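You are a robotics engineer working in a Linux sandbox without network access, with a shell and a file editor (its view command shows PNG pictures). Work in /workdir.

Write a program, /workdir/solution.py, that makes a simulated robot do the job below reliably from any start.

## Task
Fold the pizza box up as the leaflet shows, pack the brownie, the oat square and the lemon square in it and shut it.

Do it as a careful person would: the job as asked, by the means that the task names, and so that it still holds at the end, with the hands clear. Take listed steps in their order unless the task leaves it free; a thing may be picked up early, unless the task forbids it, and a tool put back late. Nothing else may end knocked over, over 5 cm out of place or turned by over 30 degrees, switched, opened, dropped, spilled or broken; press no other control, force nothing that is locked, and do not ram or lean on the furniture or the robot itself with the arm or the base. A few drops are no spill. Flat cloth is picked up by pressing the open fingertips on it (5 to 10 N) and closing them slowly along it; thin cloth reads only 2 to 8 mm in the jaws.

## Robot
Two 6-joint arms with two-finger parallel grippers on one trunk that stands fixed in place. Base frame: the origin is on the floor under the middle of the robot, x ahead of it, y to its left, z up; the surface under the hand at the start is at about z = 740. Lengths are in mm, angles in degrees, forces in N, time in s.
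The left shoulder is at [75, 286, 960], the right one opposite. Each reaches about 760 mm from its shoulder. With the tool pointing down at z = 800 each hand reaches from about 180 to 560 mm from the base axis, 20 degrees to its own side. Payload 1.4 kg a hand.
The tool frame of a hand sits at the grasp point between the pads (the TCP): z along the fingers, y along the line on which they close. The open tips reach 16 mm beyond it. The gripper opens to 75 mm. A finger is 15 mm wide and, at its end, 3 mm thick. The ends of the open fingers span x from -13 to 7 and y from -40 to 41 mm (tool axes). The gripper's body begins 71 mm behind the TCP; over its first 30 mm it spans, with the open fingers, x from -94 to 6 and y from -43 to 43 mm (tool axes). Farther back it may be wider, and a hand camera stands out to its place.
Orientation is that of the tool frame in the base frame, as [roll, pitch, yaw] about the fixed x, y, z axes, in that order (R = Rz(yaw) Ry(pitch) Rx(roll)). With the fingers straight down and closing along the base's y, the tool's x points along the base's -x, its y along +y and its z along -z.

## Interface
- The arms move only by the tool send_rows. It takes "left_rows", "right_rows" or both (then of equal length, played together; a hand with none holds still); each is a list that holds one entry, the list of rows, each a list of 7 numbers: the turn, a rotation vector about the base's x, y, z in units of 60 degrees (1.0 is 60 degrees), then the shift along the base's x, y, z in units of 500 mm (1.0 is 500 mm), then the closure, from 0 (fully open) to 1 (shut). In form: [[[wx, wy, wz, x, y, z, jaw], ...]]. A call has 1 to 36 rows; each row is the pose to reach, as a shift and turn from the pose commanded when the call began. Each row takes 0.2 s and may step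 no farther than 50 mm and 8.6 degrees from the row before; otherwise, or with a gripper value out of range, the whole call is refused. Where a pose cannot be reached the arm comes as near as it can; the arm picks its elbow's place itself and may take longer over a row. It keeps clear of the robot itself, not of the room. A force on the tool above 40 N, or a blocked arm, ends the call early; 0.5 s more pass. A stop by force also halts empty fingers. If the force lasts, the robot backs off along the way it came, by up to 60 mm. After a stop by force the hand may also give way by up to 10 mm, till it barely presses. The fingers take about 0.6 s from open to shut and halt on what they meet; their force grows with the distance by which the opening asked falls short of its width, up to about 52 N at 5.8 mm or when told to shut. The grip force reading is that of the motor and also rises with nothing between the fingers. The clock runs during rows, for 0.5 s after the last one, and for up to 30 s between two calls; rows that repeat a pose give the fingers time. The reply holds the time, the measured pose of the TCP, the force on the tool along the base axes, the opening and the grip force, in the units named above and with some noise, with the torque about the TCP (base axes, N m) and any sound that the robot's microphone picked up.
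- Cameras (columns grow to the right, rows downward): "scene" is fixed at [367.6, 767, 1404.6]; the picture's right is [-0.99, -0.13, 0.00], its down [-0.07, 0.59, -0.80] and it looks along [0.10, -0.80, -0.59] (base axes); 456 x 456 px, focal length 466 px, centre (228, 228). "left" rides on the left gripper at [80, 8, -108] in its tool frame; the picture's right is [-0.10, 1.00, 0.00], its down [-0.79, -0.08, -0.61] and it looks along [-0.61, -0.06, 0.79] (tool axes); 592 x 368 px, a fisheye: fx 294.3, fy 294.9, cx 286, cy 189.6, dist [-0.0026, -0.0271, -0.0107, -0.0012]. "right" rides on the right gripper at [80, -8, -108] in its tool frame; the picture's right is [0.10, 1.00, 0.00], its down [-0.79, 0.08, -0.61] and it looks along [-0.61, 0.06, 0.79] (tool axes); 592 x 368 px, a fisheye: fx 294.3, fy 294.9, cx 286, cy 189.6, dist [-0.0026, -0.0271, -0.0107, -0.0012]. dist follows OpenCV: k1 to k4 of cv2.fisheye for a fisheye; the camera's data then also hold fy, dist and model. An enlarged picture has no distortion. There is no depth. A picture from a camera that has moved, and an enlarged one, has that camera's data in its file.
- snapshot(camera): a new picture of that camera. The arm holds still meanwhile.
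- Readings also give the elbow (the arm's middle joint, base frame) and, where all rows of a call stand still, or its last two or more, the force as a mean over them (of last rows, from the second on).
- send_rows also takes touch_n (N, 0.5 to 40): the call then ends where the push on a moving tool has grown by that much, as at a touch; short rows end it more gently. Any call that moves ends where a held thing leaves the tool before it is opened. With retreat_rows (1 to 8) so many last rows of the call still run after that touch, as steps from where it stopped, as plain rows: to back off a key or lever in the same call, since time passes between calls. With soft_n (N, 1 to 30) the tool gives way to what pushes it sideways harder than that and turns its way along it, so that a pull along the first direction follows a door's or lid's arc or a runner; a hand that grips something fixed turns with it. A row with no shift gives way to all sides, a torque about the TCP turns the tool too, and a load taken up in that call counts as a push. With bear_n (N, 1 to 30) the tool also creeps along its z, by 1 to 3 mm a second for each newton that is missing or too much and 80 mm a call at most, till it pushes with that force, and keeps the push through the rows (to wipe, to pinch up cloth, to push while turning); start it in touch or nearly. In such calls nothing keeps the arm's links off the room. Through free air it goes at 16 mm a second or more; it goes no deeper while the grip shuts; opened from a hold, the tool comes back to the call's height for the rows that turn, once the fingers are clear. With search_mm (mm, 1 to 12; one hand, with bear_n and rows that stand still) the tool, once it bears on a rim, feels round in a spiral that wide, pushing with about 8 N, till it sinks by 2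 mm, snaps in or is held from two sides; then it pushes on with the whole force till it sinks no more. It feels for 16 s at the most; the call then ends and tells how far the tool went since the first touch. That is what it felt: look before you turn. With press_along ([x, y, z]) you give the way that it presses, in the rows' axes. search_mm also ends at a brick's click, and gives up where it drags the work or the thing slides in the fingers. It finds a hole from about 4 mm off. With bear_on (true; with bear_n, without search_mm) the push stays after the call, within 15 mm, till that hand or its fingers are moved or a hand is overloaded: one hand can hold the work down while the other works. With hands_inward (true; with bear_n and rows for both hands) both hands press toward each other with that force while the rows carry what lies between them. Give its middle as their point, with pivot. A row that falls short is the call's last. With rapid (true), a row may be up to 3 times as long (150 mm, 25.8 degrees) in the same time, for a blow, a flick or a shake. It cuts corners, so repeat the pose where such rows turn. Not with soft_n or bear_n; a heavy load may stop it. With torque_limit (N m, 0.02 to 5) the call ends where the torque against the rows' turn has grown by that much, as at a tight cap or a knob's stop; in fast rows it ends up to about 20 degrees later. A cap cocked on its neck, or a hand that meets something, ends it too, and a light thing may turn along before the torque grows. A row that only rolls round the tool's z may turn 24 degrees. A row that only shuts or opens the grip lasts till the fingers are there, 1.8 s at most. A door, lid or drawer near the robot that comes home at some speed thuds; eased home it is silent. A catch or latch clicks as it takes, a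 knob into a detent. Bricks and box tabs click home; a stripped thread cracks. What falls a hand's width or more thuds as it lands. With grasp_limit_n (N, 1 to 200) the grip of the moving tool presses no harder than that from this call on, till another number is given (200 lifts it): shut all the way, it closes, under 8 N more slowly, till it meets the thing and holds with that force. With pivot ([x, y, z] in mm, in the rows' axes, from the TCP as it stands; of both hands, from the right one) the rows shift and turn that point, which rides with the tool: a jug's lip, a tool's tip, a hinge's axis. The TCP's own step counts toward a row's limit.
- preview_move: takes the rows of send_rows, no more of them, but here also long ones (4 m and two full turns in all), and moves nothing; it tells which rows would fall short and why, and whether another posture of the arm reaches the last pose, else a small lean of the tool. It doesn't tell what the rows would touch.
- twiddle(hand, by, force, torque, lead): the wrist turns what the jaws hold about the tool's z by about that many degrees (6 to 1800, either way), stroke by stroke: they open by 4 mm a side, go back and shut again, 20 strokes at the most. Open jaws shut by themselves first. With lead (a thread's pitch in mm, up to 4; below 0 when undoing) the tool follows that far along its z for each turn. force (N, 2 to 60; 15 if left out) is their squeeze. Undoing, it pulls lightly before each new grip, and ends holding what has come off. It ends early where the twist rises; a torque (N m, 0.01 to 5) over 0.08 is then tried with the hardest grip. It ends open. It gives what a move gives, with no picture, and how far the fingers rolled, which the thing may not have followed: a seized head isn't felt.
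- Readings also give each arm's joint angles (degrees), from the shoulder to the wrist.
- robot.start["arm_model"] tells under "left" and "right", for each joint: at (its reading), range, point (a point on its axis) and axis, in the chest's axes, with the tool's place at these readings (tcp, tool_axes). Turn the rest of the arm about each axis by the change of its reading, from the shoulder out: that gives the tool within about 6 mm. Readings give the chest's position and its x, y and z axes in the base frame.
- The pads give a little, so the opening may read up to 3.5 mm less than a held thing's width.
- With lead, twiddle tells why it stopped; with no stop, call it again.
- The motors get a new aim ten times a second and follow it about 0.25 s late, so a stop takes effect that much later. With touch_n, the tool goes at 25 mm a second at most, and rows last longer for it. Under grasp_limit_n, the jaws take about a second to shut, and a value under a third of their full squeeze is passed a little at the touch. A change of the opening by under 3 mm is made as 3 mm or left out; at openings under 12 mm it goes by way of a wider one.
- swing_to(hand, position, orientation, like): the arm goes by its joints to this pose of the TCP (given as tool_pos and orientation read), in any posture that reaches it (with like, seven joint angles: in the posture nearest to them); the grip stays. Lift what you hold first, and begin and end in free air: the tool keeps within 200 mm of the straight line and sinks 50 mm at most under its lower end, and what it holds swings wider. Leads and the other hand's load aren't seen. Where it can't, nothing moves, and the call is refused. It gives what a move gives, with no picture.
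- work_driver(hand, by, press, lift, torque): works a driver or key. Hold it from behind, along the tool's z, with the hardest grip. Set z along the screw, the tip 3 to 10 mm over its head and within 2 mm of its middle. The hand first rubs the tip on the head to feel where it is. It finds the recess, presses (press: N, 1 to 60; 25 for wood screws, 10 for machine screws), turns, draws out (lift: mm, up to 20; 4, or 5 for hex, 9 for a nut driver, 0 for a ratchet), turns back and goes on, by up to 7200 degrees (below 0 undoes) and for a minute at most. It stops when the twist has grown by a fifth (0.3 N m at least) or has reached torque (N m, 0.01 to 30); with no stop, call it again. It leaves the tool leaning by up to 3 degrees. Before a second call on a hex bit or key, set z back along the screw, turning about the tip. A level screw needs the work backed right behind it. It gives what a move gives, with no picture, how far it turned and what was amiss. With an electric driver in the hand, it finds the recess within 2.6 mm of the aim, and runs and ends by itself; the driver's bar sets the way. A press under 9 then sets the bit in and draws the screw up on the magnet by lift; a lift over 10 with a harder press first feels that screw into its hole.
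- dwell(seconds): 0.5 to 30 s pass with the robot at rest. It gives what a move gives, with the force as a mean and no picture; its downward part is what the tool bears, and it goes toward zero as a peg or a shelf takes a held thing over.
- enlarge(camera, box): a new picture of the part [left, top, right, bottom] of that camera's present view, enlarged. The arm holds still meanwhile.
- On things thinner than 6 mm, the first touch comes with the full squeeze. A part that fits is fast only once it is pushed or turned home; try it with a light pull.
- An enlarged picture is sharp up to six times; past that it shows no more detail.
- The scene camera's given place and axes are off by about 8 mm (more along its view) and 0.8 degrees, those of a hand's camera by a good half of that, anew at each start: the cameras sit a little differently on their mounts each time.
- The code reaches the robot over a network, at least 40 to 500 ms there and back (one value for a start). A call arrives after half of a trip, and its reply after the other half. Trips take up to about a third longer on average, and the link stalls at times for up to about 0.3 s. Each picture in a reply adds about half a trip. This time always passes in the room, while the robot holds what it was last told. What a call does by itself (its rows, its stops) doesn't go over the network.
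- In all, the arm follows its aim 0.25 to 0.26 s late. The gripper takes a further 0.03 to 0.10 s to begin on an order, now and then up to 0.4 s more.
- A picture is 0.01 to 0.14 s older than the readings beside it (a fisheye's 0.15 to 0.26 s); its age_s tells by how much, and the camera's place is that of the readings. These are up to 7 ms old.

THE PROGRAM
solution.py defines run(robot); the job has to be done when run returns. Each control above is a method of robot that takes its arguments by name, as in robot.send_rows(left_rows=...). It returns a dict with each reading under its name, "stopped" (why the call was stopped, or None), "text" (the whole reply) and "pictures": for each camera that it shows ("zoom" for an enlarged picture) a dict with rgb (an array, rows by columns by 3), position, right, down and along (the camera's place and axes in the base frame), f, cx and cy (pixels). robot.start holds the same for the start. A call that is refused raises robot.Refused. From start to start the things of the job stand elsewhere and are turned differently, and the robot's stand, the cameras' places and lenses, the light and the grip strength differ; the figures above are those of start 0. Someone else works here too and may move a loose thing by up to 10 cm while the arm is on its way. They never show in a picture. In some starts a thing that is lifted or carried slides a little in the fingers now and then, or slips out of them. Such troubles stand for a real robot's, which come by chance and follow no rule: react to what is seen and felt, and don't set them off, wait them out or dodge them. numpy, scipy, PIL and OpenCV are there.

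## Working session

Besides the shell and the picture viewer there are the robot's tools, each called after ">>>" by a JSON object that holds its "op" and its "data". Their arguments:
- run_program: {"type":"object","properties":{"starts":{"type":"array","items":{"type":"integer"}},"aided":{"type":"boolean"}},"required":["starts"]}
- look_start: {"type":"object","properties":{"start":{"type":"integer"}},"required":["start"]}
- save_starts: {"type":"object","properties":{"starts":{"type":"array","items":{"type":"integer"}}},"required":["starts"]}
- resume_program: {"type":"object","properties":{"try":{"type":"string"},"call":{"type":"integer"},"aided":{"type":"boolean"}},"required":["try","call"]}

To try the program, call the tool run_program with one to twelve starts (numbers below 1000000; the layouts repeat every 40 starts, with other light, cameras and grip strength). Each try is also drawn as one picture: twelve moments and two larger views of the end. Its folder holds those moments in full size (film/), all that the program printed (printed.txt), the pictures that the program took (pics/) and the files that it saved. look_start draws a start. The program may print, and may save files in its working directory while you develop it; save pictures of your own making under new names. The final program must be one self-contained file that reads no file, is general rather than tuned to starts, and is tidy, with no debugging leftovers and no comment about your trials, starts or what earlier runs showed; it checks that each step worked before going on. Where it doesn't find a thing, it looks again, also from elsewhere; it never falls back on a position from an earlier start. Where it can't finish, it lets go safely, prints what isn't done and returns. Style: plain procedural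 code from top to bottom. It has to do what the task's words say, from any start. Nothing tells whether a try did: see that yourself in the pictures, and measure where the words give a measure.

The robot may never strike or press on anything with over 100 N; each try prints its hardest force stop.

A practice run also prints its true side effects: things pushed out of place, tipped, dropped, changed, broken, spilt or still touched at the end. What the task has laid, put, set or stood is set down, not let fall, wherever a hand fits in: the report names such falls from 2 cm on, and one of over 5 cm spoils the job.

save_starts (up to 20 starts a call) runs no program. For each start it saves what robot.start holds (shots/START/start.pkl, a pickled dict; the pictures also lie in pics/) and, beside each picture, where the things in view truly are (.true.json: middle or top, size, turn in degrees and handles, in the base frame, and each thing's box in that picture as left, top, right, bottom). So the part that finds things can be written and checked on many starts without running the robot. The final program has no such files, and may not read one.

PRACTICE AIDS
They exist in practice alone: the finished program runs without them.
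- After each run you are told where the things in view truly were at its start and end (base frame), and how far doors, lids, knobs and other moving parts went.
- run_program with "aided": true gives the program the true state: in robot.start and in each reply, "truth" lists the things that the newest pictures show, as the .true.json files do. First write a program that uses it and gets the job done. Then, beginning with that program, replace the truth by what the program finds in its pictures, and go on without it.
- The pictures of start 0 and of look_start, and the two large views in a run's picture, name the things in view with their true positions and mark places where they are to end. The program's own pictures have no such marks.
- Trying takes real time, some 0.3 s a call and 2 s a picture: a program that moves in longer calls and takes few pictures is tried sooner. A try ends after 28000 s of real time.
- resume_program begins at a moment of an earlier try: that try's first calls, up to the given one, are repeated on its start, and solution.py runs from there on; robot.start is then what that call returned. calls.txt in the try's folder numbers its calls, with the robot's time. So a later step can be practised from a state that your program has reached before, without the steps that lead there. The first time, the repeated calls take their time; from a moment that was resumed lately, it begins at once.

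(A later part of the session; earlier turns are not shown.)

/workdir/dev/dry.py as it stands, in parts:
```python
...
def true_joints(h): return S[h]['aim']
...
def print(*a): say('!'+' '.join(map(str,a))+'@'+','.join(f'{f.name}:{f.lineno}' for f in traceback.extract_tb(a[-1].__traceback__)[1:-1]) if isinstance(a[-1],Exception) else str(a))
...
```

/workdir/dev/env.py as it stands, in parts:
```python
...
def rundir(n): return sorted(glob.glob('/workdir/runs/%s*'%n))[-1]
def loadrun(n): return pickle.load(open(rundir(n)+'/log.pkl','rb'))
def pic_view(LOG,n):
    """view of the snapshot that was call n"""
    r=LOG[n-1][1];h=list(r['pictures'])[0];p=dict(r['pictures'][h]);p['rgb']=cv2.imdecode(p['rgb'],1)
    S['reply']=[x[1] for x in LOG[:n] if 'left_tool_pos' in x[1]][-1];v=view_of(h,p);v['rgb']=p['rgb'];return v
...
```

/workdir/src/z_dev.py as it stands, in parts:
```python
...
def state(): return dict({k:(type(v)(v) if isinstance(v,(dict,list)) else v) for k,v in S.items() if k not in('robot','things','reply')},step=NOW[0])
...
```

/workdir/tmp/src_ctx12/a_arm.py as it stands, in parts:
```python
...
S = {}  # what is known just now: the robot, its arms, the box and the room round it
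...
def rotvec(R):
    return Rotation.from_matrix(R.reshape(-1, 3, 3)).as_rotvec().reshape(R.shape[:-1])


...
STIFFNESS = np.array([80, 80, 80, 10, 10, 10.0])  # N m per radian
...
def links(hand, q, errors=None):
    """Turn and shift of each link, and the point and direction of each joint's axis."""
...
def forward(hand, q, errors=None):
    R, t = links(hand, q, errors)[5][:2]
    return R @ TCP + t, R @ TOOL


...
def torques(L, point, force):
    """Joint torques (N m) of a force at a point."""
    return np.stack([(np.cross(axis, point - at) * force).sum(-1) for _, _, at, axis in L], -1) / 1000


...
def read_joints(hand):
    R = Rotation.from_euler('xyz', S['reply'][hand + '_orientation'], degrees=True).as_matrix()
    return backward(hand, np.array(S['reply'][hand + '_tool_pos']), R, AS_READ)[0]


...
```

```bash
cd /workdir; awk '/^def push_way/,/^def fold_ear/' tmp/src_ctx12/e_fold.py; cat tmp/t_pe.py; cat dev/sum2.py | head -50
```

```text
ctx8 (17:45): base error model, wall-clamp drag, plan W written (dev/ed.py = sub/cut helpers for editing src). Run 059 = first whole aided run with W.
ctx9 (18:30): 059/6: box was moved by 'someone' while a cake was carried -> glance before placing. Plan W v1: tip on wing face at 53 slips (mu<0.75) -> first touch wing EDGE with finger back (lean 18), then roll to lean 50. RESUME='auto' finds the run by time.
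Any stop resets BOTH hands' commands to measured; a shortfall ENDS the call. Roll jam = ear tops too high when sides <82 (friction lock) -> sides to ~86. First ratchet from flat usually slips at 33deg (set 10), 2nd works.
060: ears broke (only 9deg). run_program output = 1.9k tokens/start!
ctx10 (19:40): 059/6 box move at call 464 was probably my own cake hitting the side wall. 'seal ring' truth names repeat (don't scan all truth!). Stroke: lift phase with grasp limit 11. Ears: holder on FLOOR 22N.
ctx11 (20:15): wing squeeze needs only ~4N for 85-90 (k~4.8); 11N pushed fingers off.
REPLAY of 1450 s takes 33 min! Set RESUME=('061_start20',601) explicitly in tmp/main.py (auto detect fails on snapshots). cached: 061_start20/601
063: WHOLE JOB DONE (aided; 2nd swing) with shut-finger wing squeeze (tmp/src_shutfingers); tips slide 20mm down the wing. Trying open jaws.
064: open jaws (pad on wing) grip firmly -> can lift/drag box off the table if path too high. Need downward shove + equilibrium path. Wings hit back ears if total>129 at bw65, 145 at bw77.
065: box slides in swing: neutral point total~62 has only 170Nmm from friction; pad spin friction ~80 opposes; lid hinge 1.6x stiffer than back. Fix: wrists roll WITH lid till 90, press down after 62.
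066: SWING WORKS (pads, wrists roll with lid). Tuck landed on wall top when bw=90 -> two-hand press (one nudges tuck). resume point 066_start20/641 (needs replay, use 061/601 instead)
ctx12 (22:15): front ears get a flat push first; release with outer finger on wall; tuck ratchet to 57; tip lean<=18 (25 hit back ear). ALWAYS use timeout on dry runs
import sys;sys.argv=['x','2-2']
exec(open('dev/dry.py').read())
for s in (6,39):
    L=LAY[s];st=pickle.load(open(f'/workdir/shots/{s}/start.pkl','rb'))
    S.clear();S.update(reply=st,errors={h:ERRORS for h in HANDS},margin=6,clicks=0,angles={n:0 for n in PANELS});world()
    S['angles'].update({'left side':84,'right side':84})
    x=station(400,140,240,(70,130),-99)[0];sys.stdout.write(f'{s} edge {S["edge"]:.0f} x {x:.0f}\n')
    for y,yaw in product((100,145,190),(-111,-99,-87,-75)):
        S['place']=placed(x,y,yaw)
        sys.stdout.write(f'  {y},{yaw} '+' '.join(f'{plan_ear(sx,sy)[0]:.0f}' for sy,sx in product(SIDE,SIDE))+'\n')
    S['angles'].update(LATCHED)
    for x,y,yaw in ((255,175,-78),(255,175,-90),(240,220,-90),(255,130,-90)):
        S['place']=placed(x,y,yaw);g=flap_grip('lid flap',1,0,0);o=''
        for side in (1,-1):
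          g=flap_grip('lid flap',side,0,0)
          o+=' | '+','.join(f"{merit('left',[astride(g,3,1.5,t,38,38,17)],['lid flap'])[0]:.0f}" for t in (0,48,53,57))
        sys.stdout.write(f'  tuck {x},{y},{yaw} {plan_flap("lid flap")[0]:.0f} {o}\n')
#!/usr/bin/env python3
# very compact: sum2.py RUN first-last [starts]
import sys,glob,re
a,b=map(int,sys.argv[2].split('-'))
for d in sorted(glob.glob('/workdir/runs/%s_*'%sys.argv[1])):
    if sys.argv[3:] and d.split('start')[1] not in sys.argv[3:]: continue
    o=['['+d.split('_')[-1][5:]+']'];step=-1;names='finding,folding the s,folding the e,locking,creasing,raising,packing,shutting'.split(',')
    for l in open(d+'/out.txt'):
        w=l.split()
        if len(w)<2 or w[1]=='.': continue
        if w[1]=='=====':
            step=[i for i,n in enumerate(names) if n in l][0]
            if a<=step<=b: o.append(f'|{step}@{w[0]}')
        if not a<=step<=b: continue
        if w[1]=='planned': o.append(w[0]+w[2][0]+('' if float(w[4])>10 else '('+w[4]+')'))
        elif w[1]=='drag': o.append('D')
        elif w[1]=='look':
            p=re.findall(r' ([a-z]+)(-?\d+)(?:/(-?\d+))?',' '+' '.join(x for x in l.split('|')[0].split()[3:] if x[0] not in 'qd'))
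            o.append(('BAD'+w[4][2:]+w[5] if 'BAD' in l else '')+('{'+','.join(n+(c if c and abs(int(c)-int(e))<5 else e+('/'+c if c else '')) for n,e,c in p)+'}' if p else ''))
        elif w[1]=='glance':
            if w[3]!='ok': o.append('MOVED')
        elif w[1]=='PRINT': o.append(w[0]+'!'+('40N' if 'force on' in l else ' '.join(w[3:12])))
        elif w[0]=='!!':
            if 'click' in l: o.append('click'*l.count('click'))
        elif w[1]=='end': o.append(' '.join(w[:4]))
        elif 'Error' in l or 'Unfinished:' in l: o.append(l.strip()[-70:])
    print(' '.join(x for x in o if x))
```

```bash
cd /workdir; timeout 60 python dev/sum2.py 061 2-2 | cut -c1-420 | head -40; echo; timeout 60 python dev/sum2.py 070 1-2 | cut -c1-520 | head -40
```

```text
[1] |2@173 D 180l {ls83,lfe31} 193l BAD.81d-0,-0,-0{ls80,lfe98/87} 205r {rs83,rfe3} D 225r {rs72,rfe55} 237r BAD.86d-1,1,1{rs74,rfe95/85} 249l {ls79,lbe84} 262r {rs79,rbe83} 275l BAD.85d-3,-1,1{rs66/79,rbe4/88}
[10] |2@159 159l {ls84,lfe33} 172l BAD.82d0,1,-0{ls77,lfe98/85} 184r 189!the arm would meet the robot's body {rs84,rfe-9} D 202r {rs84,rfe48} 214r {rs79,rfe86} 226l {ls78,lbe87} D 247r {rs81,rbe88}
[20] |2@172 D 179l {ls83,lfe33} 193l BAD.82d1,1,0{ls77,lfe98/85} 205r {rs83,rfe48} 218r {rs79,rfe85} 230l {ls78,lbe85} 243l {ls79,lbe90} 255r {rs78,rbe84} 268r {rs80,rbe88}
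[24] |2@183 183l BAD.79d1,1,-0{ls78,lfe96/86} D 204r {rs83,rfe18} 216r {rs80,rfe78} 228r BAD.88d1,-1,0{rs76,rfe101/90} 240l {ls77,lbe83} 253r {rs78,rbe88}
[27] |2@154 D 161l {ls83,lfe18} 174l BAD.72d-1,0,-1{ls83,lfe96/56} 186l BAD.74d-1,-0,-1{ls78,lfe98/85} D 206r {rs84,rfe23} 218r {rs81,rfe85} 230l {ls80,lbe85} D 251r {rs80,rbe82}
[3] |2@159 D 166l {ls85,lfe28} 179l BAD.76d-1,0,-0{ls84,lfe96/83,rs85/79} D 199r {rs84,rfe11} 211r {rs85,rfe72} 223r {rs80,rfe87} 235l {ls80,lbe89} D 256l {rs78,rbe87}
[34] |2@153 D 160l {ls84,lfe38} 173l BAD.80d1,1,-0{ls79,lfe96/89} 185r {rs81,rfe48} 198r BAD.89d-1,-0,0{rs79,rfe94/88} 210l {ls80,lbe84} 223r {rs78,rbe82}
[36] |2@139 139l {ls85,lfe34} 152l {ls85,lfe67} 164l {ls81,lfe86} D 184r {rs84,rfe82} 196l {ls80,lbe84} D 217r {rs83,rbe84}
[39] |2@161 D 168l {ls84,lfe8} 181l {ls84,lfe21} 193l {ls84,lfe40,rs85/79} 205l {ls83,lfe87,rs85/79} D 225r {rs83,rfe49} 237r BAD.85d-1,1,0{rs76,rfe97/85} 249l {ls80,lbe85} D 270r(9) {rs78,rbe83}
[6] |2@155 155l {ls84,lfe36} 168l {ls78,lfe84} D 188r {rs85,rfe59} 200r {rs80,rfe86} 212l {ls78,lbe85} 225r {rs82,rbe87}

[13] |1@46 D 54l {ls37} 72l {ls57} 79l {ls76} 86l {ls84,lfe-0/-10,lbe0/-10} D 100l {rs37} 118l {rs59} 125l {rs75} 132l {rs84} |2@139 D 146l {ls84,lfe3} 161l BAD.82d1,1,-1{ls81,lfe96/85} D 183r {rs84,rfe3} 197r {rs84,rfe6} 211r {rs84,rfe8} 225r {rs82,rfe87} 239l {ls85,lbe84} 252r {rs84,rbe83}
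[17] |1@47 D 55l BAD.86d-1,0,-1{ls11/1} 65l {ls35} 83l {ls58} 90l {ls74} 97l {ls84} 104l {rs10} 114l {rs37} 132l {rs57} 139l {rs77} 146l {rs82} |2@153 153l {ls84,lfe1} 168l {ls84,lfe1,rs83/75} 182l BAD.24d7,53,-14{ls74/84,lfe98/1} D 204l {ls84,lfe45} D 227l(8) BAD.83d-1,0,-1{ls80,lfe92/86} 240r {rs82,rfe10} 255r {rs81,rfe86} 269l {ls84,lbe84} D D 297r 300!40N {rs81,rbe-1} 305r 308!40N {lfe84/67,rs81,rbe-1} 313r {rs82,rbe85}
[2] |1@46 46l {ls33} 65l {ls41} 72l {ls57} 79l {ls74} 86l {ls81,lfe3/-3} D 100l BAD.74d-0,1,0{ls76/83} D 116l {rs36} 134l {rs60} 141l {rs75} 148l {rs80} 155l {rs82} |2@164 164l BAD.69d-2,4,-2{ls91/83,lfe5} 180l {ls83,lfe89,rs81/71} D 202r BAD.82d-0,-2,0{rs82,rfe98/69} 216r BAD.86d0,-2,0{rs81,rfe97/88} 228l {ls83,lbe87} D 249l {rs82,rbe86}
[21] |1@46 <run_path>.Unfinished: the arms do not reach the box 46 end t82 cpu27
[24] |1@47 47l {ls7} 58l {ls36} 76l {ls59} 83l {ls75} 90l {ls84,lfe0/-6,lbe0/-6} 97l BAD.90d-1,3,0{rs-4/5} 107l {rs38} 125l {rs58} 132l {rs75} 139l {rs84,rfe3/-5,rbe1/-6} |2@146 146l {ls84,lfe3} 161l {ls84,lfe4} 175l {ls84,lfe4} 189l {ls84,lfe4} 203l {ls84,lfe4} <run_path>.Unfinished: the left front ear does not stay folded 217 end t577 cpu67
[30] |1@46 46l {ls31} 65l {ls36} 72r {ls37} 80r {ls41} D D 105l {ls57} 112l {ls75} 119l {ls84,lbe-1/-7} 126l {rs6} 136l {rs41} 154l 158!40N {rs45} 163l {rs56} 170l {rs74} 177l {rs83} |2@184 D 191l {ls84,lfe3} 206l BAD.24d-4,14,-7{ls94/84,lfe88/1,rs85/76} D 228l {ls84,lfe8} 243l {ls84,lfe8} 257l {ls84,lfe14} <run_path>.Unfinished: the left front ear does not stay folded 271 end t654 cpu67
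[34] |1@46 46l {ls38} 65l {ls56} 72l 76!40N {ls69} 81l {ls82} 88l {rs35} 106l {rs59} 113l {rs76} 120l {rs83} |2@127 127l {ls82,lfe5} 142l {ls82,lfe86} 156r {rs84,rfe7} 171r BAD.84d0,1,-0{rs83,rfe95/86} 185l 189!40N {ls82,lbe-6} 194l {ls82,lbe87} 206r {rs84,rbe84}
[36] |1@46 46l 56!40N {ls14} 61l {ls38} 75l {ls58} 82l {ls76} 89l {ls84,lfe-1/-10,lbe-0/-10} 96l {rs9} 106l {rs37} 124l {rs59} 131l {rs76} 138l {rs84} |2@145 145l {ls84,lfe20} D 168l BAD.87d0,-1,-1{ls83,lfe96/85} 183r {rs84,rfe4} 198r BAD.86d-2,2,0{rs83,rfe97/83} 212l {ls84,lbe85} D 233r {rs83,rbe84}
[39] |1@46 46l {ls36} 65l {ls57} 72l {ls76} 79l {ls84,lbe-1/-7} 86l {rs9} 96l {rs36} 110l {rs56} 117l 121!40N {rs66} 126l {rs81} |2@133 D 140l {ls84,lfe0} 155l {ls84,lfe8} 169l {ls84,lfe36,rs80/68} D 191l BAD.81d-0,-2,-0{ls82,lfe98/87} D 214r {rs81,rfe83} 228l {ls84,lbe89} D D 256r 257!the arm would meet the robot's body {rs81,rbe-5} 261r 262!the arm would meet the robot's body {rs81,rbe-5} 266r 267!the arm would meet the robot's body {rs81,rbe-5} 271r {rs80,rbe86}
[8] |1@46 46l {ls8} 57l {ls40} 75l {ls58} 82l {ls74} 89l {ls83} 96l {rs38} 114l {rs57} 121l {rs74} 128l {rs81} |2@135 135l {ls83,lfe7} 150l {ls83,lfe87} 164r BAD.83d2,-3,-0{rs81,rfe95/85} 179l {ls83,lbe86} D 200r {rs82,rbe86}
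```

```bash
cd /workdir; cat tmp/t_roll.py; cat dev/env.py | head -40; cat dev/det.sh; timeout 60 python dev/sum2.py 070 3-4 | cut -c1-620 | head -12
```

```text
import pickle,sys,glob,re
for d in sorted(glob.glob('/workdir/runs/061_*')+glob.glob('/workdir/runs/070_*')):
    out=open(d+'/out.txt').read().split('\n');L=None;k=0
    for i,l in enumerate(out):
        if '=> plan_roll' in l:
            k+=1
            if k>1: break
            j=[j for j in range(i,len(out)) if ' planned ' in out[j]][:1]
            if not j: continue
            j=j[0];rows=[x for x in out[j+1:j+9] if x.split()[1:2]==['.']][:4]
            L=L or pickle.load(open(d+'/log.pkl','rb'));T={};A={}
            for n,(t,r,st) in enumerate(L[:int(rows[-1].split()[0])]):
                for t in r.get('truth',[]):
                    if 'now' in t: T[''.join(w[0] for w in t['name'].split()[2:])]=t['now']
                A[n+1]=dict(T)
            o=d[14:].replace('_start','/')+' '+out[j].split()[2][0]
            for m,x in enumerate(rows):
                w=x.split();a=A[int(w[0])]
                o+=' | '+(w[5]+' ' if m==0 else w[4]+' '+w[5]+' ' if m<3 else w[6]+' ')+' '.join(f"{a.get(n,0):.0f}" for n in (('ls','rs','lfe','rfe') if m==0 else ('fw','wt','iw','ls','rs','lfe','rfe') if m<3 else ('fw','wt','iw')))
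            print(o)
import pickle,glob,sys,time,numpy as np
exec(''.join(open(f).read() for f in sorted(glob.glob('/workdir/src/[a-y]_*.py'))))
np.set_printoptions(precision=1,suppress=True,linewidth=170)
fm=lambda v:','.join(f'{x:.0f}' for x in v)
def ab(n): return ''.join(w[0] for w in n.split())
def rundir(n): return sorted(glob.glob('/workdir/runs/%s*'%n))[-1]
def loadrun(n): return pickle.load(open(rundir(n)+'/log.pkl','rb'))
def pic_view(LOG,n):
    """view of the snapshot that was call n"""
    r=LOG[n-1][1];h=list(r['pictures'])[0];p=dict(r['pictures'][h]);p['rgb']=cv2.imdecode(p['rgb'],1)
    S['reply']=[x[1] for x in LOG[:n] if 'left_tool_pos' in x[1]][-1];v=view_of(h,p);v['rgb']=p['rgb'];return v
def truth_of(r): return {t['name'].replace('pizza box ',''):t for t in r.get('truth',[])}
#!/bin/bash
# det.sh RUN_startN a b
awk -v a=$2 -v b=$3 '{n=($1=="!!")?$2:$1} n>=a&&n<=b' /workdir/runs/$1/out.txt | grep -v -E "glance . ok|=>|PRINT" | sed 's/  \. / /; s/(the readings are.*//' | cut -c1-${4:-130}
[13] |3@265 D 272l {fw18,wt1,iw1} D 286r {fw90,wt84/73,iw96/106} 302r BAD.83d1,3,-1{fw80/90,wt42/78,iw58/101} |4@319 D {wt84/78} 327l BAD.70d2,-2,-0{wt84/78,lf10/5} 337l {wt84/78,lf40} 359l {wt84/78,lf45} D {wt84/78} 373l {wt84/78,lf55} 380l {wt84/78,lf75} 387l {wt84/78,lf103} 396l {wt84/78,rlw5} 406l {wt84/78,rlw34} 424l {wt84/78,rlw57} 431l {wt84/78,llw36} 449l {wt84/78,llw58}
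[17] |3@325 D 332l(10) BAD.81d-2,2,-0{fw10/17,wt6/1,iw10/1,lfe66/74} D 346r 355!the inner wall is not down BAD.81d1,-0,-1{fw51,wt25/50,iw34/3,lfe72/86} 360r BAD.64d-0,-5,1{fw51,wt17/24,iw23/2,ls83/66,rs82/66} 381r 391!the inner wall is not down BAD.40d-19,3,-2{fw89/53,wt84/43,iw96/3,ls90/83,rs90/82} 396r 410!the inner wall is not down BAD.58d0,-0,-0{fw53,wt15/26,iw20/2,rs82/66,rfe86/77} D 425r 434!the inner wall is not down BAD.70d-3,4,-1{fw53,wt25/51,iw35/6,rs77/82,rfe78/86} 439r 455!the inner wall is not down BAD.68d0,0,-0{fw53,wt22,iw24/5,rs82/66,rfe86/78} 462 Unfinished: the front wall does not lock |4@462 D 
[2] |3@262 262l BAD.81d-1,-2,1{fw9/18,wt7/1,iw10/1} 270r 279!the inner wall is not down BAD.76d1,1,-0{fw51,wt21/55,iw32} D D D 306r clickclick |4@322 D 330l {lf0/5} 340l {lf66} 362l BAD.75d4,-3,1{lf88/103} 371l {rlw0} 381l {rlw0} 391l {rlw0} 401l {rlw0} 411l {rlw0} 421l {rlw0} 431l {rlw0} 441l {rlw0} 451l {rlw0} D 468l {rlw5/0} 478l {rlw0} 488l {rlw0} 498l {rlw0} 508l BAD.66d1,-3,-0{rlw5/0} <run_path>.Unfinished: the right lid wing does not stay folded 518 end t1410 cpu865
[21]
[24]
[30]
[34] |3@219 D 226l {fw18,wt1,iw0} D 240r clickclick |4@256 D 264l BAD.83d0,-0,-0{lf2/8} 274l {lf60} 296l {lf75} 303l {lf103} 312l {rlw4} 322l {rlw10} 332l {rlw44} 350l {rlw52} 357l {llw38} 375l {llw58}
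[36] |3@245 D 252l {fw18,wt1,iw1} 259r clickclick |4@275 D 283l {lf5} 293l {lf63} 315l {lf77} 322l BAD.84d1,1,0{lf88/103} 331l BAD.73d0,2,-0{rlw2/10} 341l {rlw40} 359l {rlw40} D 373l {rlw40} 380l {rlw40} 387l {rlw40} D 401l {rlw40} 408l {rlw41} D 422l {rlw41} 429l {rlw42} 436l {rlw42} D 450l {rlw43} 457l {rlw53} 464l {llw35} 482l {llw57}
[39] |3@283 D 290l {fw17,wt1,iw1} 297r 306!the inner wall is not down BAD.77d-0,-3,0{fw51,wt15,iw23/6} D 319r 328!the inner wall is not down BAD.28d-27,1,-2{fw76/63,wt55/15,iw75/6,ls80/67,rs77/64} D 341r 350!the inner wall is not down BAD.77d-1,-3,-0{fw63,wt19/33,iw27/6} 355r clickclick {wt84/90,iw96/89} |4@372 D {wt84/90,iw96/89} 380l {wt84/90,iw96/89,lf0/5} 390l {wt84/90,iw96/89,lf48} 412l {wt84/90,iw96/89,lf70} 419l {wt84/90,iw96/89,lf103} 428l BAD.71d1,2,-0{wt84/90,iw96/89,rlw-4/2} 438l {wt84/90,iw96/89,rlw7} D {wt84/90,iw96/90} 456l {wt84/90,iw96/90,rlw41} 475l {wt84/90,iw96/90,rlw52} 482l {wt84/90,iw96/90,l
[8] |3@212 212l {fw19,wt1,iw1} D 226r 235!the inner wall is not down BAD.73d4,1,-1{fw47/52,wt14/52,iw18/7} 240r 254!the inner wall is not down BAD.71d1,2,0{fw51,wt24,iw28/7,rs82/66,rfe85/74} 261r BAD.82d1,1,-0{fw52,wt21/39,iw29/75,rs75/84,rfe74/84} 278r BAD.79d2,1,-0{fw52,wt26/39,iw35/75} 295r clickclick {wt84/78} |4@312 D {wt84/78} 320l BAD.87d2,1,-1{wt84/78,lf9/4} 330l 348!stopped in row 25 (left hand): the arm was BAD.81d1,1,-1{wt84/78,lf45/39} 353l {wt84/78,lf65} 363l BAD.82d3,0,-0{wt84/78,lf95/103} 372l {wt84/78,rlw5/0} 382l {wt84/78,rlw0} 392l {wt84/78,rlw5/0} 402l {wt84/78,rlw0} 412l {wt84/78,rlw0} 422l {w
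```

```bash
cd /workdir; timeout 100 python tmp/t_roll.py | cut -c1-230; cat tmp/t_rat.py | head -30
```

```text
061/1 r | F1,0,-23 83 79 87 84 | e-4,1,-1 F-0,-1,-9 91 83 15 90 89 104 102 | e-2,4,17 F-5,1,-14 90 88 73 89 89 91 90 | w14.8 90 89 72
061/10 r | F1,0,-23 85 81 85 85 | e-3,-3,-5 F-0,-0,-8 87 92 22 89 89 90 90 | e9,2,-4 F-3,0,-8 90 73 107 89 88 90 90 | w9.0 90 73 107
061/20 l | F-2,1,-12 83 80 84 84 | e-1,-3,-0 F1,0,-11 91 82 14 90 90 107 108 | e1,8,18 F3,3,-17 91 93 64 90 90 91 91 | w15.5 90 94 64
061/24 r | F1,-0,-21 81 78 85 88 | e-1,-10,5 F-3,2,-11 94 61 12 80 80 115 115 | e-7,10,35 F-11,4,-22 91 88 2 89 90 107 107 | w0.0 91 89 0
061/27 r | F1,-1,-24 84 80 84 84 | e-1,-4,-5 F1,-1,-5 91 83 16 90 90 103 102 | e3,3,1 F-2,1,-6 90 70 110 88 88 90 90 | w9.1 90 70 110
061/3 r | F2,-0,-23 79 85 82 86 | e-2,-1,-7 F1,-1,-5 86 90 22 89 89 89 89 | e5,3,-2 F-2,-0,-5 90 69 111 89 89 90 90 | w8.5 90 69 111
061/34 r | F1,-0,-22 80 78 88 87 | e-2,-0,-1 F-0,-0,-8 91 82 13 90 90 108 109 | e-4,6,21 F-7,3,-16 90 90 69 90 89 91 91 | w14.1 90 90 69
061/36 r | F1,-0,-21 85 83 85 81 | e-1,-1,-5 F0,-1,-6 84 91 15 90 89 90 89 | e4,3,-1 F-3,0,-6 90 69 111 89 89 90 90 | w9.1 90 69 111
061/39 r | F1,0,-24 85 78 86 84 | e-4,-5,5 F-0,-0,-9 91 38 61 84 82 99 96 | e0,5,15 F-3,0,-10 90 46 117 86 86 90 90 | w8.5 91 57 122
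061/6 r | F1,0,-22 80 82 84 85 | e-2,-3,1 F-0,-0,-7 91 77 14 87 87 104 104 | e4,4,-0 F-2,0,-5 90 70 110 89 89 90 90 | w9.1 90 70 110
070/13 r | F1,-0,-22 85 84 84 86 | e1,-4,-7 F0,-1,-5 84 92 18 90 90 89 90 | e3,2,-0 F-1,-0,-4 90 70 110 88 88 90 90 | w8.8 90 70 110
070/17 r | F0,-0,-21 77 82 74 86 | e-0,-3,8 F-2,1,-9 93 62 14 82 82 111 112 | e-5,8,36 F-7,3,-16 91 88 5 90 90 100 100 | w0.0 91 87 3
070/2 r | F2,1,-21 83 82 88 88 | e1,-6,-3 F-1,-0,-9 91 82 16 90 90 104 103 | e-2,4,20 F-6,2,-14 91 96 60 90 90 92 92 | w14.0 90 97 60
070/34 r | F2,-0,-22 82 84 85 85 | e-2,-3,-3 F0,-1,-7 90 85 17 90 90 99 99 | e7,2,-1 F-4,1,-8 90 70 110 89 89 90 90 | w9.2 90 70 110
070/36 r | F1,-0,-22 81 85 84 83 | e-2,1,-2 F0,-1,-6 90 80 19 89 89 101 100 | e5,2,0 F-2,0,-5 90 70 110 89 89 90 90 | w9.1 90 70 110
070/39 r | F1,0,-24 84 80 86 82 | e-6,-29,5 F-0,3,-11 93 25 5 83 79 114 103 | e8,-28,-10 F-2,2,-5 92 15 6 81 78 105 100 | w0.0 91 18 7
070/8 r | F1,-1,-22 81 81 86 84 | e-2,-5,6 F-3,2,-13 92 68 15 84 84 110 110 | e-4,9,33 F-10,4,-20 90 85 20 92 92 106 104 | w17.5 91 88 15
import glob,re
for d in sorted(glob.glob('/workdir/runs/070_*')+glob.glob('/workdir/runs/061_start[236]*')):
    out=open(d+'/out.txt').read().split('\n');seen={}
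    for i,l in enumerate(out):
        m=re.search('=> plan_flap (.*wing|lid flap)',l)
        if m:
            j=[j for j in range(i,len(out)) if ' planned ' in out[j]][:1]
            if not j: continue
            rows=[x for x in out[j[0]+1:j[0]+8] if x.split()[1:2]==['.']][:4]
            if len(rows)<4 or 'w5' not in rows[0]: continue
            seen[m[1]]=seen.get(m[1],0)+1
            if seen[m[1]]>(2 if 'wing' in m[1] else 0): continue
            print(d[14:].replace('_start','/'),m[1][:2],' | '.join(' '.join(x.split()[4:7])+' '+' '.join(re.findall('[lr]lw-?\d+',x)) for x in rows),rows[0].split('| ')[1][:12])
```

```bash
cd /workdir; timeout 100 python tmp/t_rat.py | cut -c1-200; dev/det.sh 070_start2 371 381 150; dev/det.sh 070_start34 312 345 150
```

```text
061/20 ri e1,-1,2 F-0,1,-20 w50.8  | e4,-0,2 F-2,1,-17 w38.9  | e6,0,2 F-3,1,-18 w38.9  | e-4,-1,-3 F-1,-0,-12 w14.4 rlw10 221,151,-90 
061/20 ri e4,3,3 F-0,1,-20 w50.8  | e3,3,2 F-1,1,-16 w38.5  | e4,4,2 F-2,1,-16 w38.5  | e3,4,3 F-2,0,-11 w35.6 rlw44 252,153,-91 
061/20 le e1,4,4 F0,1,-23 w51.1  | e-1,3,3 F2,1,-19 w38.5  | e-2,3,3 F3,1,-21 w38.5  | e8,0,-4 F-1,0,-15 w14.0 llw9 251,154,-90 
061/20 le e0,2,3 F0,1,-22 w50.8  | e-1,2,3 F1,1,-20 w39.2  | e-1,2,3 F2,1,-21 w39.2  | e-1,-0,1 F1,1,-13 w35.3 llw43 250,154,-91 
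061/3 ri e3,3,2 F1,1,-20 w50.5  | e5,3,2 F-1,1,-18 w41.0  | e6,4,2 F-2,1,-19 w39.1  | e-1,3,-1 F-1,-0,-12 w25.8 rlw11 254,184,-90 
061/3 ri e1,-1,3 F1,2,-20 w50.8  | e3,-0,3 F-0,2,-19 w41.4  | e4,0,3 F-2,2,-18 w38.6  | e1,1,0 F-1,0,-12 w34.7 rlw60 254,183,-89 
061/3 le e0,2,3 F1,3,-21 w50.7  | e-2,2,2 F2,3,-21 w42.6  | e-4,2,2 F3,3,-21 w37.2 llw2 | e-2,1,1 F1,1,-14 w36.4 llw35 255,185,-88 
061/6 ri e2,2,2 F-0,1,-21 w50.4  | e4,3,2 F-1,1,-18 w39.3  | e6,3,1 F-3,1,-19 w39.0  | e-3,2,-4 F-0,0,-14 w18.5 rlw10 252,227,-90 
061/6 ri e4,3,1 F-0,1,-21 w50.7  | e2,3,1 F-1,1,-17 w38.7  | e3,3,1 F-2,1,-17 w38.7  | e-0,4,-0 F-1,1,-15 w34.1 rlw59 252,226,-90 
061/6 le e0,2,1 F0,1,-21 w50.2  | e-3,3,1 F1,1,-18 w39.5  | e-4,3,1 F3,1,-20 w39.3  | e6,1,-5 F-0,0,-15 w16.6 llw10 250,228,-89 
061/6 le e-1,3,2 F0,1,-21 w51.0  | e0,3,1 F1,1,-19 w38.5  | e-0,3,1 F2,1,-20 w38.5  | e1,1,-0 F1,1,-13 w35.1 llw44 249,228,-90 
070/13 ri e2,-1,2 F0,1,-19 w50.8  | e6,-1,2 F-1,1,-17 w39.2  | e7,0,3 F-2,1,-19 w39.2  | e-4,-2,-4 F-1,-1,-9 w12.5 rlw4 248,185,-90 
070/13 ri e2,-2,3 F0,1,-19 w50.5  | e5,-2,2 F-1,1,-19 w38.9  | e5,-1,3 F-2,1,-19 w38.9  | e3,-1,2 F-1,-1,-9 w35.0 rlw37 249,183,-91 
070/13 le e1,2,3 F1,1,-20 w50.8  | e-3,2,3 F2,0,-18 w38.9  | e-3,2,3 F3,1,-20 w38.9  | e-2,0,1 F1,-0,-15 w35.8 llw34 245,186,-91 
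070/17 ri e2,0,3 F-0,2,-19 w50.2  | e6,-0,2 F-1,1,-15 w37.8  | e8,0,3 F-3,2,-17 w37.8  | e-0,-6,-3 F-1,-0,-9 w16.4  289,212,-78 
070/17 ri e3,0,3 F-0,2,-18 w50.7  | e5,-0,2 F-1,1,-17 w38.4  | e6,1,3 F-2,2,-17 w38.3  | e-2,-2,-1 F-1,-1,-8 w19.1  291,213,-77 
070/2 ri e2,1,1 F1,1,-19 w50.4  | e5,1,1 F-1,1,-17 w38.4  | e6,2,1 F-2,1,-18 w38.4  | e-4,-2,-5 F-2,-2,-6 w10.4  237,146,-88 
070/2 ri e2,1,1 F1,1,-19 w50.8  | e3,1,1 F-1,1,-17 w38.4 rlw2 | e4,1,1 F-2,0,-15 w38.4  | e-6,-1,-4 F-1,-2,-8 w12.4 rlw0 235,145,-89 
070/34 ri e2,-1,4 F0,1,-19 w50.7  | e6,-0,4 F-1,1,-18 w39.2  | e7,1,4 F-2,2,-18 w39.2  | e-8,-3,-5 F-0,-1,-8 w0.0 rlw10 238,121,-88 
070/34 ri e6,4,4 F0,1,-19 w50.7  | e8,4,4 F-1,1,-17 w38.9  | e9,5,4 F-2,1,-17 w38.9  | e6,6,5 F-2,-1,-7 w33.7 rlw46 237,120,-90 
070/34 le e1,4,4 F1,2,-23 w50.7  | e1,3,4 F2,1,-18 w39.2  | e-1,4,4 F3,2,-21 w39.2  | e3,0,2 F0,1,-17 w37.7 llw36 232,122,-88 
070/36 ri e2,-3,2 F-0,1,-19 w50.4  | e7,-2,2 F-2,1,-17 w38.7  | e7,-3,2 F-3,1,-17 w38.6  | e-9,-11,-8 F0,0,-10 w0.0 rlw10 233,154,-86 
070/36 ri e3,-0,2 F-0,1,-19 w50.8  | e5,-1,2 F-1,1,-18 w38.5  | e6,1,2 F-2,1,-18 w38.5  | e4,-0,2 F-2,-2,-6 w34.6 rlw44 232,153,-85 
070/36 le e0,1,3 F0,2,-21 w50.6  | e-2,1,2 F2,1,-19 w38.2  | e-4,0,2 F3,2,-22 w37.8  | e-3,-1,1 F1,-1,-14 w33.9 llw35 246,192,-84 
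070/39 ri e1,-2,4 F0,3,-20 w50.4  | e7,-1,4 F-1,2,-17 w39.4  | e9,-1,4 F-2,3,-19 w38.7  | e0,-1,0 F0,1,-12 w22.4 rlw2 222,167,-89 
070/39 ri e4,-0,4 F0,3,-20 w50.6  | e3,-1,3 F-1,2,-18 w42.4  | e5,-1,3 F-2,2,-17 w39.0  | e-4,-1,-1 F1,1,-12 w19.0 rlw7 223,165,-89 
070/39 le e0,4,4 F0,3,-23 w50.9  | e-1,2,3 F1,2,-20 w39.5  | e-2,2,3 F3,3,-22 w39.0  | e9,1,-3 F-1,1,-16 w16.6 llw10 248,177,-89 
070/8 ri e-0,1,6 F0,2,-19 w50.2  | e6,1,5 F-1,1,-17 w38.0  | e7,2,6 F-2,2,-18 w37.2  | e-0,0,1 F-1,-1,-9 w19.0  237,163,-89 
070/8 ri e-0,-2,5 F-0,2,-20 w50.9  | e5,-2,5 F-1,2,-19 w38.8  | e6,-1,5 F-2,2,-19 w38.8  | e-4,-4,-2 F-0,-0,-9 w7.6  236,163,-87 
371 look BAD l q0.75 d4,-3,1 lf88/103 | 237,146,-88 
371 planned left score 16 n1 cpu1 t1088 237,145,-88
374  l 91,215,2 e2,1,1 F1,1,-19 w50.4 | 237,146,-88 
375  l 71,215,3 e5,1,1 F-1,1,-17 w38.4 | 238,145,-88 
376  l 70,215,3 e6,2,1 F-2,1,-18 w38.4 | 238,145,-88 
377  l 69,215,3 e-4,-2,-5 F-2,-2,-6 w10.4 | 237,145,-89 
378  l 69,215,3 e5,-3,1 F-0,1,-13 w50.4 | 235,145,-89 
379  l 47,215,62 e-1,-2,-2 F-0,-1,4 w75.2 | 235,145,-89 
381 look l q0.78 d2,-2,1 rlw-4/0 | 235,145,-89 
381 planned left score 16 n1 cpu1 t1111 237,142,-88
312 look l q0.76 d2,-1,-0 lf102/103 | 239,121,-87 
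312 planned left score 16 n1 cpu1 t824 242,119,-87
315  l 91,215,2 e6,3,4 F0,1,-19 w49.6 | 239,121,-87 
316  l 71,215,3 e6,3,4 F-1,1,-18 w39.2 | 240,120,-88 
317  l 70,215,3 e7,3,4 F-2,1,-17 w39.2 | 240,120,-88 
318  l 69,215,3 e-7,-2,-5 F-1,-2,-6 w0.7 | 238,120,-89 rlw4
319  l 69,215,3 e8,-3,4 F-1,1,-12 w50.7 | 238,120,-89 
320  l 47,215,62 e-1,-2,-2 F-0,-1,5 w75.1 | 238,121,-88 
322 look l q0.66 d-0,-1,-1 rlw7/4 | 238,121,-88 
322 planned left score 16 n1 cpu1 t847 238,119,-88
325  l 91,215,2 e2,-1,4 F0,1,-19 w50.7 | 238,121,-88 
326  l 71,215,3 e6,-0,4 F-1,1,-18 w39.2 | 238,120,-89 
327  l 70,215,3 e7,1,4 F-2,2,-18 w39.2 | 238,120,-89 
328  l 69,215,3 e-8,-3,-5 F-0,-1,-8 w0.0 | 238,119,-90 rlw10
329  l 69,215,3 e9,-3,4 F-1,1,-12 w50.0 | 237,119,-90 
330  l 47,215,62 e-1,-1,-2 F0,-1,4 w74.7 | 237,120,-90 
332 look l q0.65 d0,-1,-0 rlw12/10 | 237,120,-90 
332 planned left score 16 n1 cpu1 t870 237,118,-90
335  l 91,215,2 e6,4,4 F0,1,-19 w50.7 | 237,120,-90 
336  l 71,215,3 e8,4,4 F-1,1,-17 w38.9 | 238,118,-91 
337  l 70,215,3 e9,5,4 F-2,1,-17 w38.9 | 238,118,-91 
338  l 69,215,3 e6,6,5 F-2,-1,-7 w33.7 | 238,119,-90 rlw46
339  l 69,215,3 e4,3,4 F-0,0,-12 w50.0 | 238,119,-90 rlw18
340  l 69,215,3 e7,4,2 F-0,0,-15 w50.3 | 238,119,-90 
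341  l 70,215,3 e7,5,4 F-2,0,-15 w36.3 | 238,119,-91 
342  l 69,215,3 e5,8,5 F-2,-1,-9 w30.3 | 238,119,-91 rlw71
343  l 69,215,3 e3,7,4 F1,0,-12 w49.6 | 238,120,-90 rlw33
344  l 69,215,3 e7,7,3 F-0,-0,-15 w50.3 | 238,120,-90 
345  l 70,215,3 e6,8,4 F-2,0,-16 w31.4 | 238,119,-91 /workdir/tmp/t_rat.py:13: SyntaxWarning: invalid escape sequence '\d'
  print(d[14:].replace('_start','/'),m[1][:2],' | '.join(' '.join(x.split()[4:7])+' '+' '.join(re.findall('[lr]lw-?\d+',x)) for x in rows),rows[0].split('| ')[1][:12])
```

```bash
cd /workdir; cat > tmp/t30.py <<'E'
exec(open('dev/env.py').read())
for run,calls in (('070_start2',(374,375,376,377,378)),('070_start34',(336,337,338,339,360,361,362,363))):
    L=loadrun(run);S.update(pickle.load(open(rundir(run)+'/state.pkl','rb')))
    for n in calls:
        t,r,st=L[n-1];S.update(st);S['reply']=r;h='left'
        q=read_joints(h);sent=S[h]['sent'];Q=S[h]['aim']
        p,R=forward(h,Q);full=torques(links(h,Q),p+R@S[h]['off'],S[h]['F'])/STIFFNESS
        tp,tR=forward(h,true_joints(h))
        print(n,'q',np.degrees(q).round(),'lag',np.degrees(sent-q),'full',np.degrees(full),'rot',np.degrees(rotvec(tR@R.T))@S['place'][1],'F',r['left_force'],r['left_gripper_width'],r['left_gripper_force'])
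E
timeout 100 python tmp/t30.py
```

```text
Traceback (most recent call last):
  File "/workdir/tmp/t30.py", line 5, in <module>
    t,r,st=L[n-1];S.update(st);S['reply']=r;h='left'
           ~^^^^^
IndexError: list index out of range
```

```bash
cd /workdir; sed -i "s/for run,calls in .*/for run,calls in (('070_start13',(399,400,401,402,434,435,436,437)),('070_start34',(326,327,328,336,337,338,339,360,361,362,363))):/; s/rundir(run)+'/'\/workdir\/runs\/'+run+'/; s/L=loadrun(run);/L=pickle.load(open('\/workdir\/runs\/'+run+'\/log.pkl','rb'));/" tmp/t30.py; sed -i "s/def rundir(n): return .*/def rundir(n): return (glob.glob('\/workdir\/runs\/'+n) or sorted(glob.glob('\/workdir\/runs\/%s*'%n)))[-1]/" dev/env.py; timeout 100 python tmp/t30.py
```

```text
399 q [ 30.  45.  95.  22. 103.  26.] lag [ 0.1  6.2  2.9  3.  -1.5  0.3] full [ 0.1  5.6  3.2  4.6 -2.4  0.3] rot [-0.1 -0.1 -0.1] F [-1.1, 1.9, 19.6] 50.8 0.0
400 q [ 30.  46.  94.  23. 103.  27.] lag [-0.3  5.7  2.9  3.2 -2.   0.5] full [-0.2  5.2  3.   4.  -3.   0.8] rot [-0.2 -0.5 -0.2] F [0.3, -1.0, 17.3] 39.2 10.6
401 q [ 30.  46.  95.  22. 103.  27.] lag [-0.9  5.2  3.5  3.4 -1.2 -0.2] full [-0.5  5.3  3.2  4.8 -2.1  0.5] rot [ 0.  -0.6  0.1] F [-0.2, -3.8, 16.7] 39.2 11.1
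402 q [ 15.  39. 115.  -5.  70.  28.] lag [-0.1  3.6  2.   6.3  2.6 -0.8] full [ 0.   5.1  3.1  8.8  5.1 -1.6] rot [-0.6  0.7  0.8] F [3.0, -1.8, 8.4] 12.5 0.1
434 q [  1.  35. 115.   8.  86.   1.] lag [-0.5  5.7  3.   4.7  0.2 -0.7] full [ 0.   4.9  3.   6.2  1.  -0.3] rot [ 0.1  0.2 -0. ] F [-0.6, -2.4, 21.4] 50.8 0.1
435 q [  1.  35. 115.   7.  86.   1.] lag [ 0.1  5.6  2.8  5.1  0.9 -0.5] full [ 0.3  4.7  2.8  5.8  1.7 -0.8] rot [0.3 0.4 0. ] F [0.2, 0.6, 19.0] 38.9 9.0
436 q [  2.  35. 115.   8.  86.   1.] lag [0.8 5.6 2.9 4.9 0.1 0.2] full [ 0.6  4.7  2.8  5.8  0.7 -0.5] rot [ 0.2  0.7 -0.3] F [-0.5, 4.1, 20.5] 38.9 8.7
437 q [ 18.  41. 108.  16. 123.   4.] lag [ 0.4  5.3  1.7  2.6 -7.3  2. ] full [ 0.   4.6  2.5  2.8 -7.4  1.6] rot [-0.1  0.6  0.1] F [-3.3, 2.8, 19.0] 35.8 7.4
326 q [ 37.  50.  86.  27. 105.  36.] lag [-0.3  5.3  3.5  2.1 -2.6  0.5] full [-0.2  5.4  3.1  3.5 -3.   0.8] rot [-0.2 -0.7 -0.3] F [-0.5, -0.6, 16.4] 39.2 11.2
327 q [ 37.  49.  86.  27. 105.  36.] lag [-0.9  4.7  3.5  2.9 -1.8 -0.1] full [-0.5  5.5  3.3  4.4 -2.2  0.5] rot [ 0.1 -0.9 -0.1] F [1.8, -4.2, 15.3] 39.2 10.4
328 q [ 25.  40. 113.  -7.  77.  38.] lag [-0.   2.8  2.   5.3  1.6 -0.7] full [ 0.1  5.3  3.3 10.   4.2 -1.6] rot [-1.2  1.2  1. ] F [2.5, -2.2, 6.5] 0.0 22.5
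336 q [ 38.  51.  84.  28. 106.  36.] lag [-0.1  5.3  3.8  2.4 -2.1  0.5] full [-0.2  5.5  3.1  3.3 -3.3  0.8] rot [ 0.2 -1.  -0.1] F [-0.1, -0.8, 16.1] 38.9 7.8
337 q [ 38.  50.  85.  27. 106.  36.] lag [-0.5  5.1  3.7  3.5 -1.4 -0.1] full [-0.5  5.6  3.3  4.2 -2.4  0.6] rot [ 0.9 -1.4  0.3] F [0.6, -3.9, 16.7] 38.9 7.8
338 q [ 26.  40. 112.  -8.  76.  38.] lag [-0.5  2.9  3.   6.6  2.4 -1. ] full [ 0.1  5.3  3.3 10.   4.2 -1.6] rot [ 0.8 -0.7  0.1] F [1.9, -2.8, 8.9] 33.7 17.0
339 q [ 27.  40. 111.  -7.  76.  38.] lag [ 0.2  3.   1.8  7.2  3.4 -0.6] full [ 0.1  5.3  3.3  9.8  3.8 -1.4] rot [ 0.5 -0.7 -0.1] F [-0.7, -0.2, 8.2] 50.0 0.0
360 q [ 11.  33. 119.   4.  92.  13.] lag [-0.4  5.7  3.3  4.7 -0.3 -0.5] full [ 0.   4.8  2.9  6.3  0.4 -0.3] rot [ 0.4  0.2 -0.1] F [-0.3, -2.5, 22.3] 50.7 0.0
361 q [ 11.  33. 120.   4.  92.  13.] lag [-0.1  5.5  2.9  5.3  0.2 -0.7] full [ 0.3  4.5  2.8  6.1  1.1 -0.8] rot [ 0.6  0.5 -0.3] F [-0.5, 1.2, 20.9] 39.2 13.8
362 q [ 11.  33. 119.   4.  92.  13.] lag [ 0.7  5.5  2.8  4.8 -0.4  0.2] full [ 0.6  4.5  2.7  5.8  0.1 -0.5] rot [ 0.4  0.6 -0.4] F [-2.8, 3.0, 21.5] 39.2 13.1
363 q [ 26.  43. 103.  25. 126.  19.] lag [ 0.1  5.3  2.  -0.3 -6.9  1.8] full [ 0.   4.5  2.3  0.4 -7.6  1.6] rot [-0.3 -0.1 -0.2] F [-2.6, 2.0, 19.2] 37.7 6.1
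```

```bash
cd /workdir; cat tmp/t21.py; cat > tmp/t31.py <<'E'
exec(open('dev/env.py').read())
out=[]
for run in ('070_start21',):
    L=loadrun(run);S.update(pickle.load(open(rundir(run)+'/state.pkl','rb')))
    ns=[i+1 for i,x in enumerate(L) if x[0]=='snapshot'][:21]
    for n in ns[1::4][:4]:
        S.update(L[n-1][2]);v=pic_view(L,n)
        a=v['rgb'][...,::-1].copy();b=a.copy();b[v['table']>0.5]=(255,0,255)
        out.append(cv2.resize(np.hstack([a,b]),None,fx=.6,fy=.6))
cv2.imwrite('tmp/a.png',np.vstack([np.hstack(out[:2]),np.hstack(out[2:])]))
E
timeout 100 python tmp/t31.py
```

```text
exec(open('dev/env.py').read())
S.update(pickle.load(open('runs/070_start21/state.pkl','rb')))
print(spot_of(S['place']),S['edge']);print(free_places(np.array(station(400,140,235)))[:5],plan_flap('left side')[0],plan_flap('right side')[0])
im=np.dstack([np.clip(d*4,0,255) for d,_ in S['things'][:3]]).astype('u1')
for p in from_box(card_points(S['angles'])): 
    c=((p[:2]-MAP_CORNER)/CELL).astype(int);im[c[0],c[1]]=(0,0,255)
cv2.imwrite('tmp/a.png',cv2.resize(im[::-1,::-1],None,fx=2,fy=2,interpolation=0))
```

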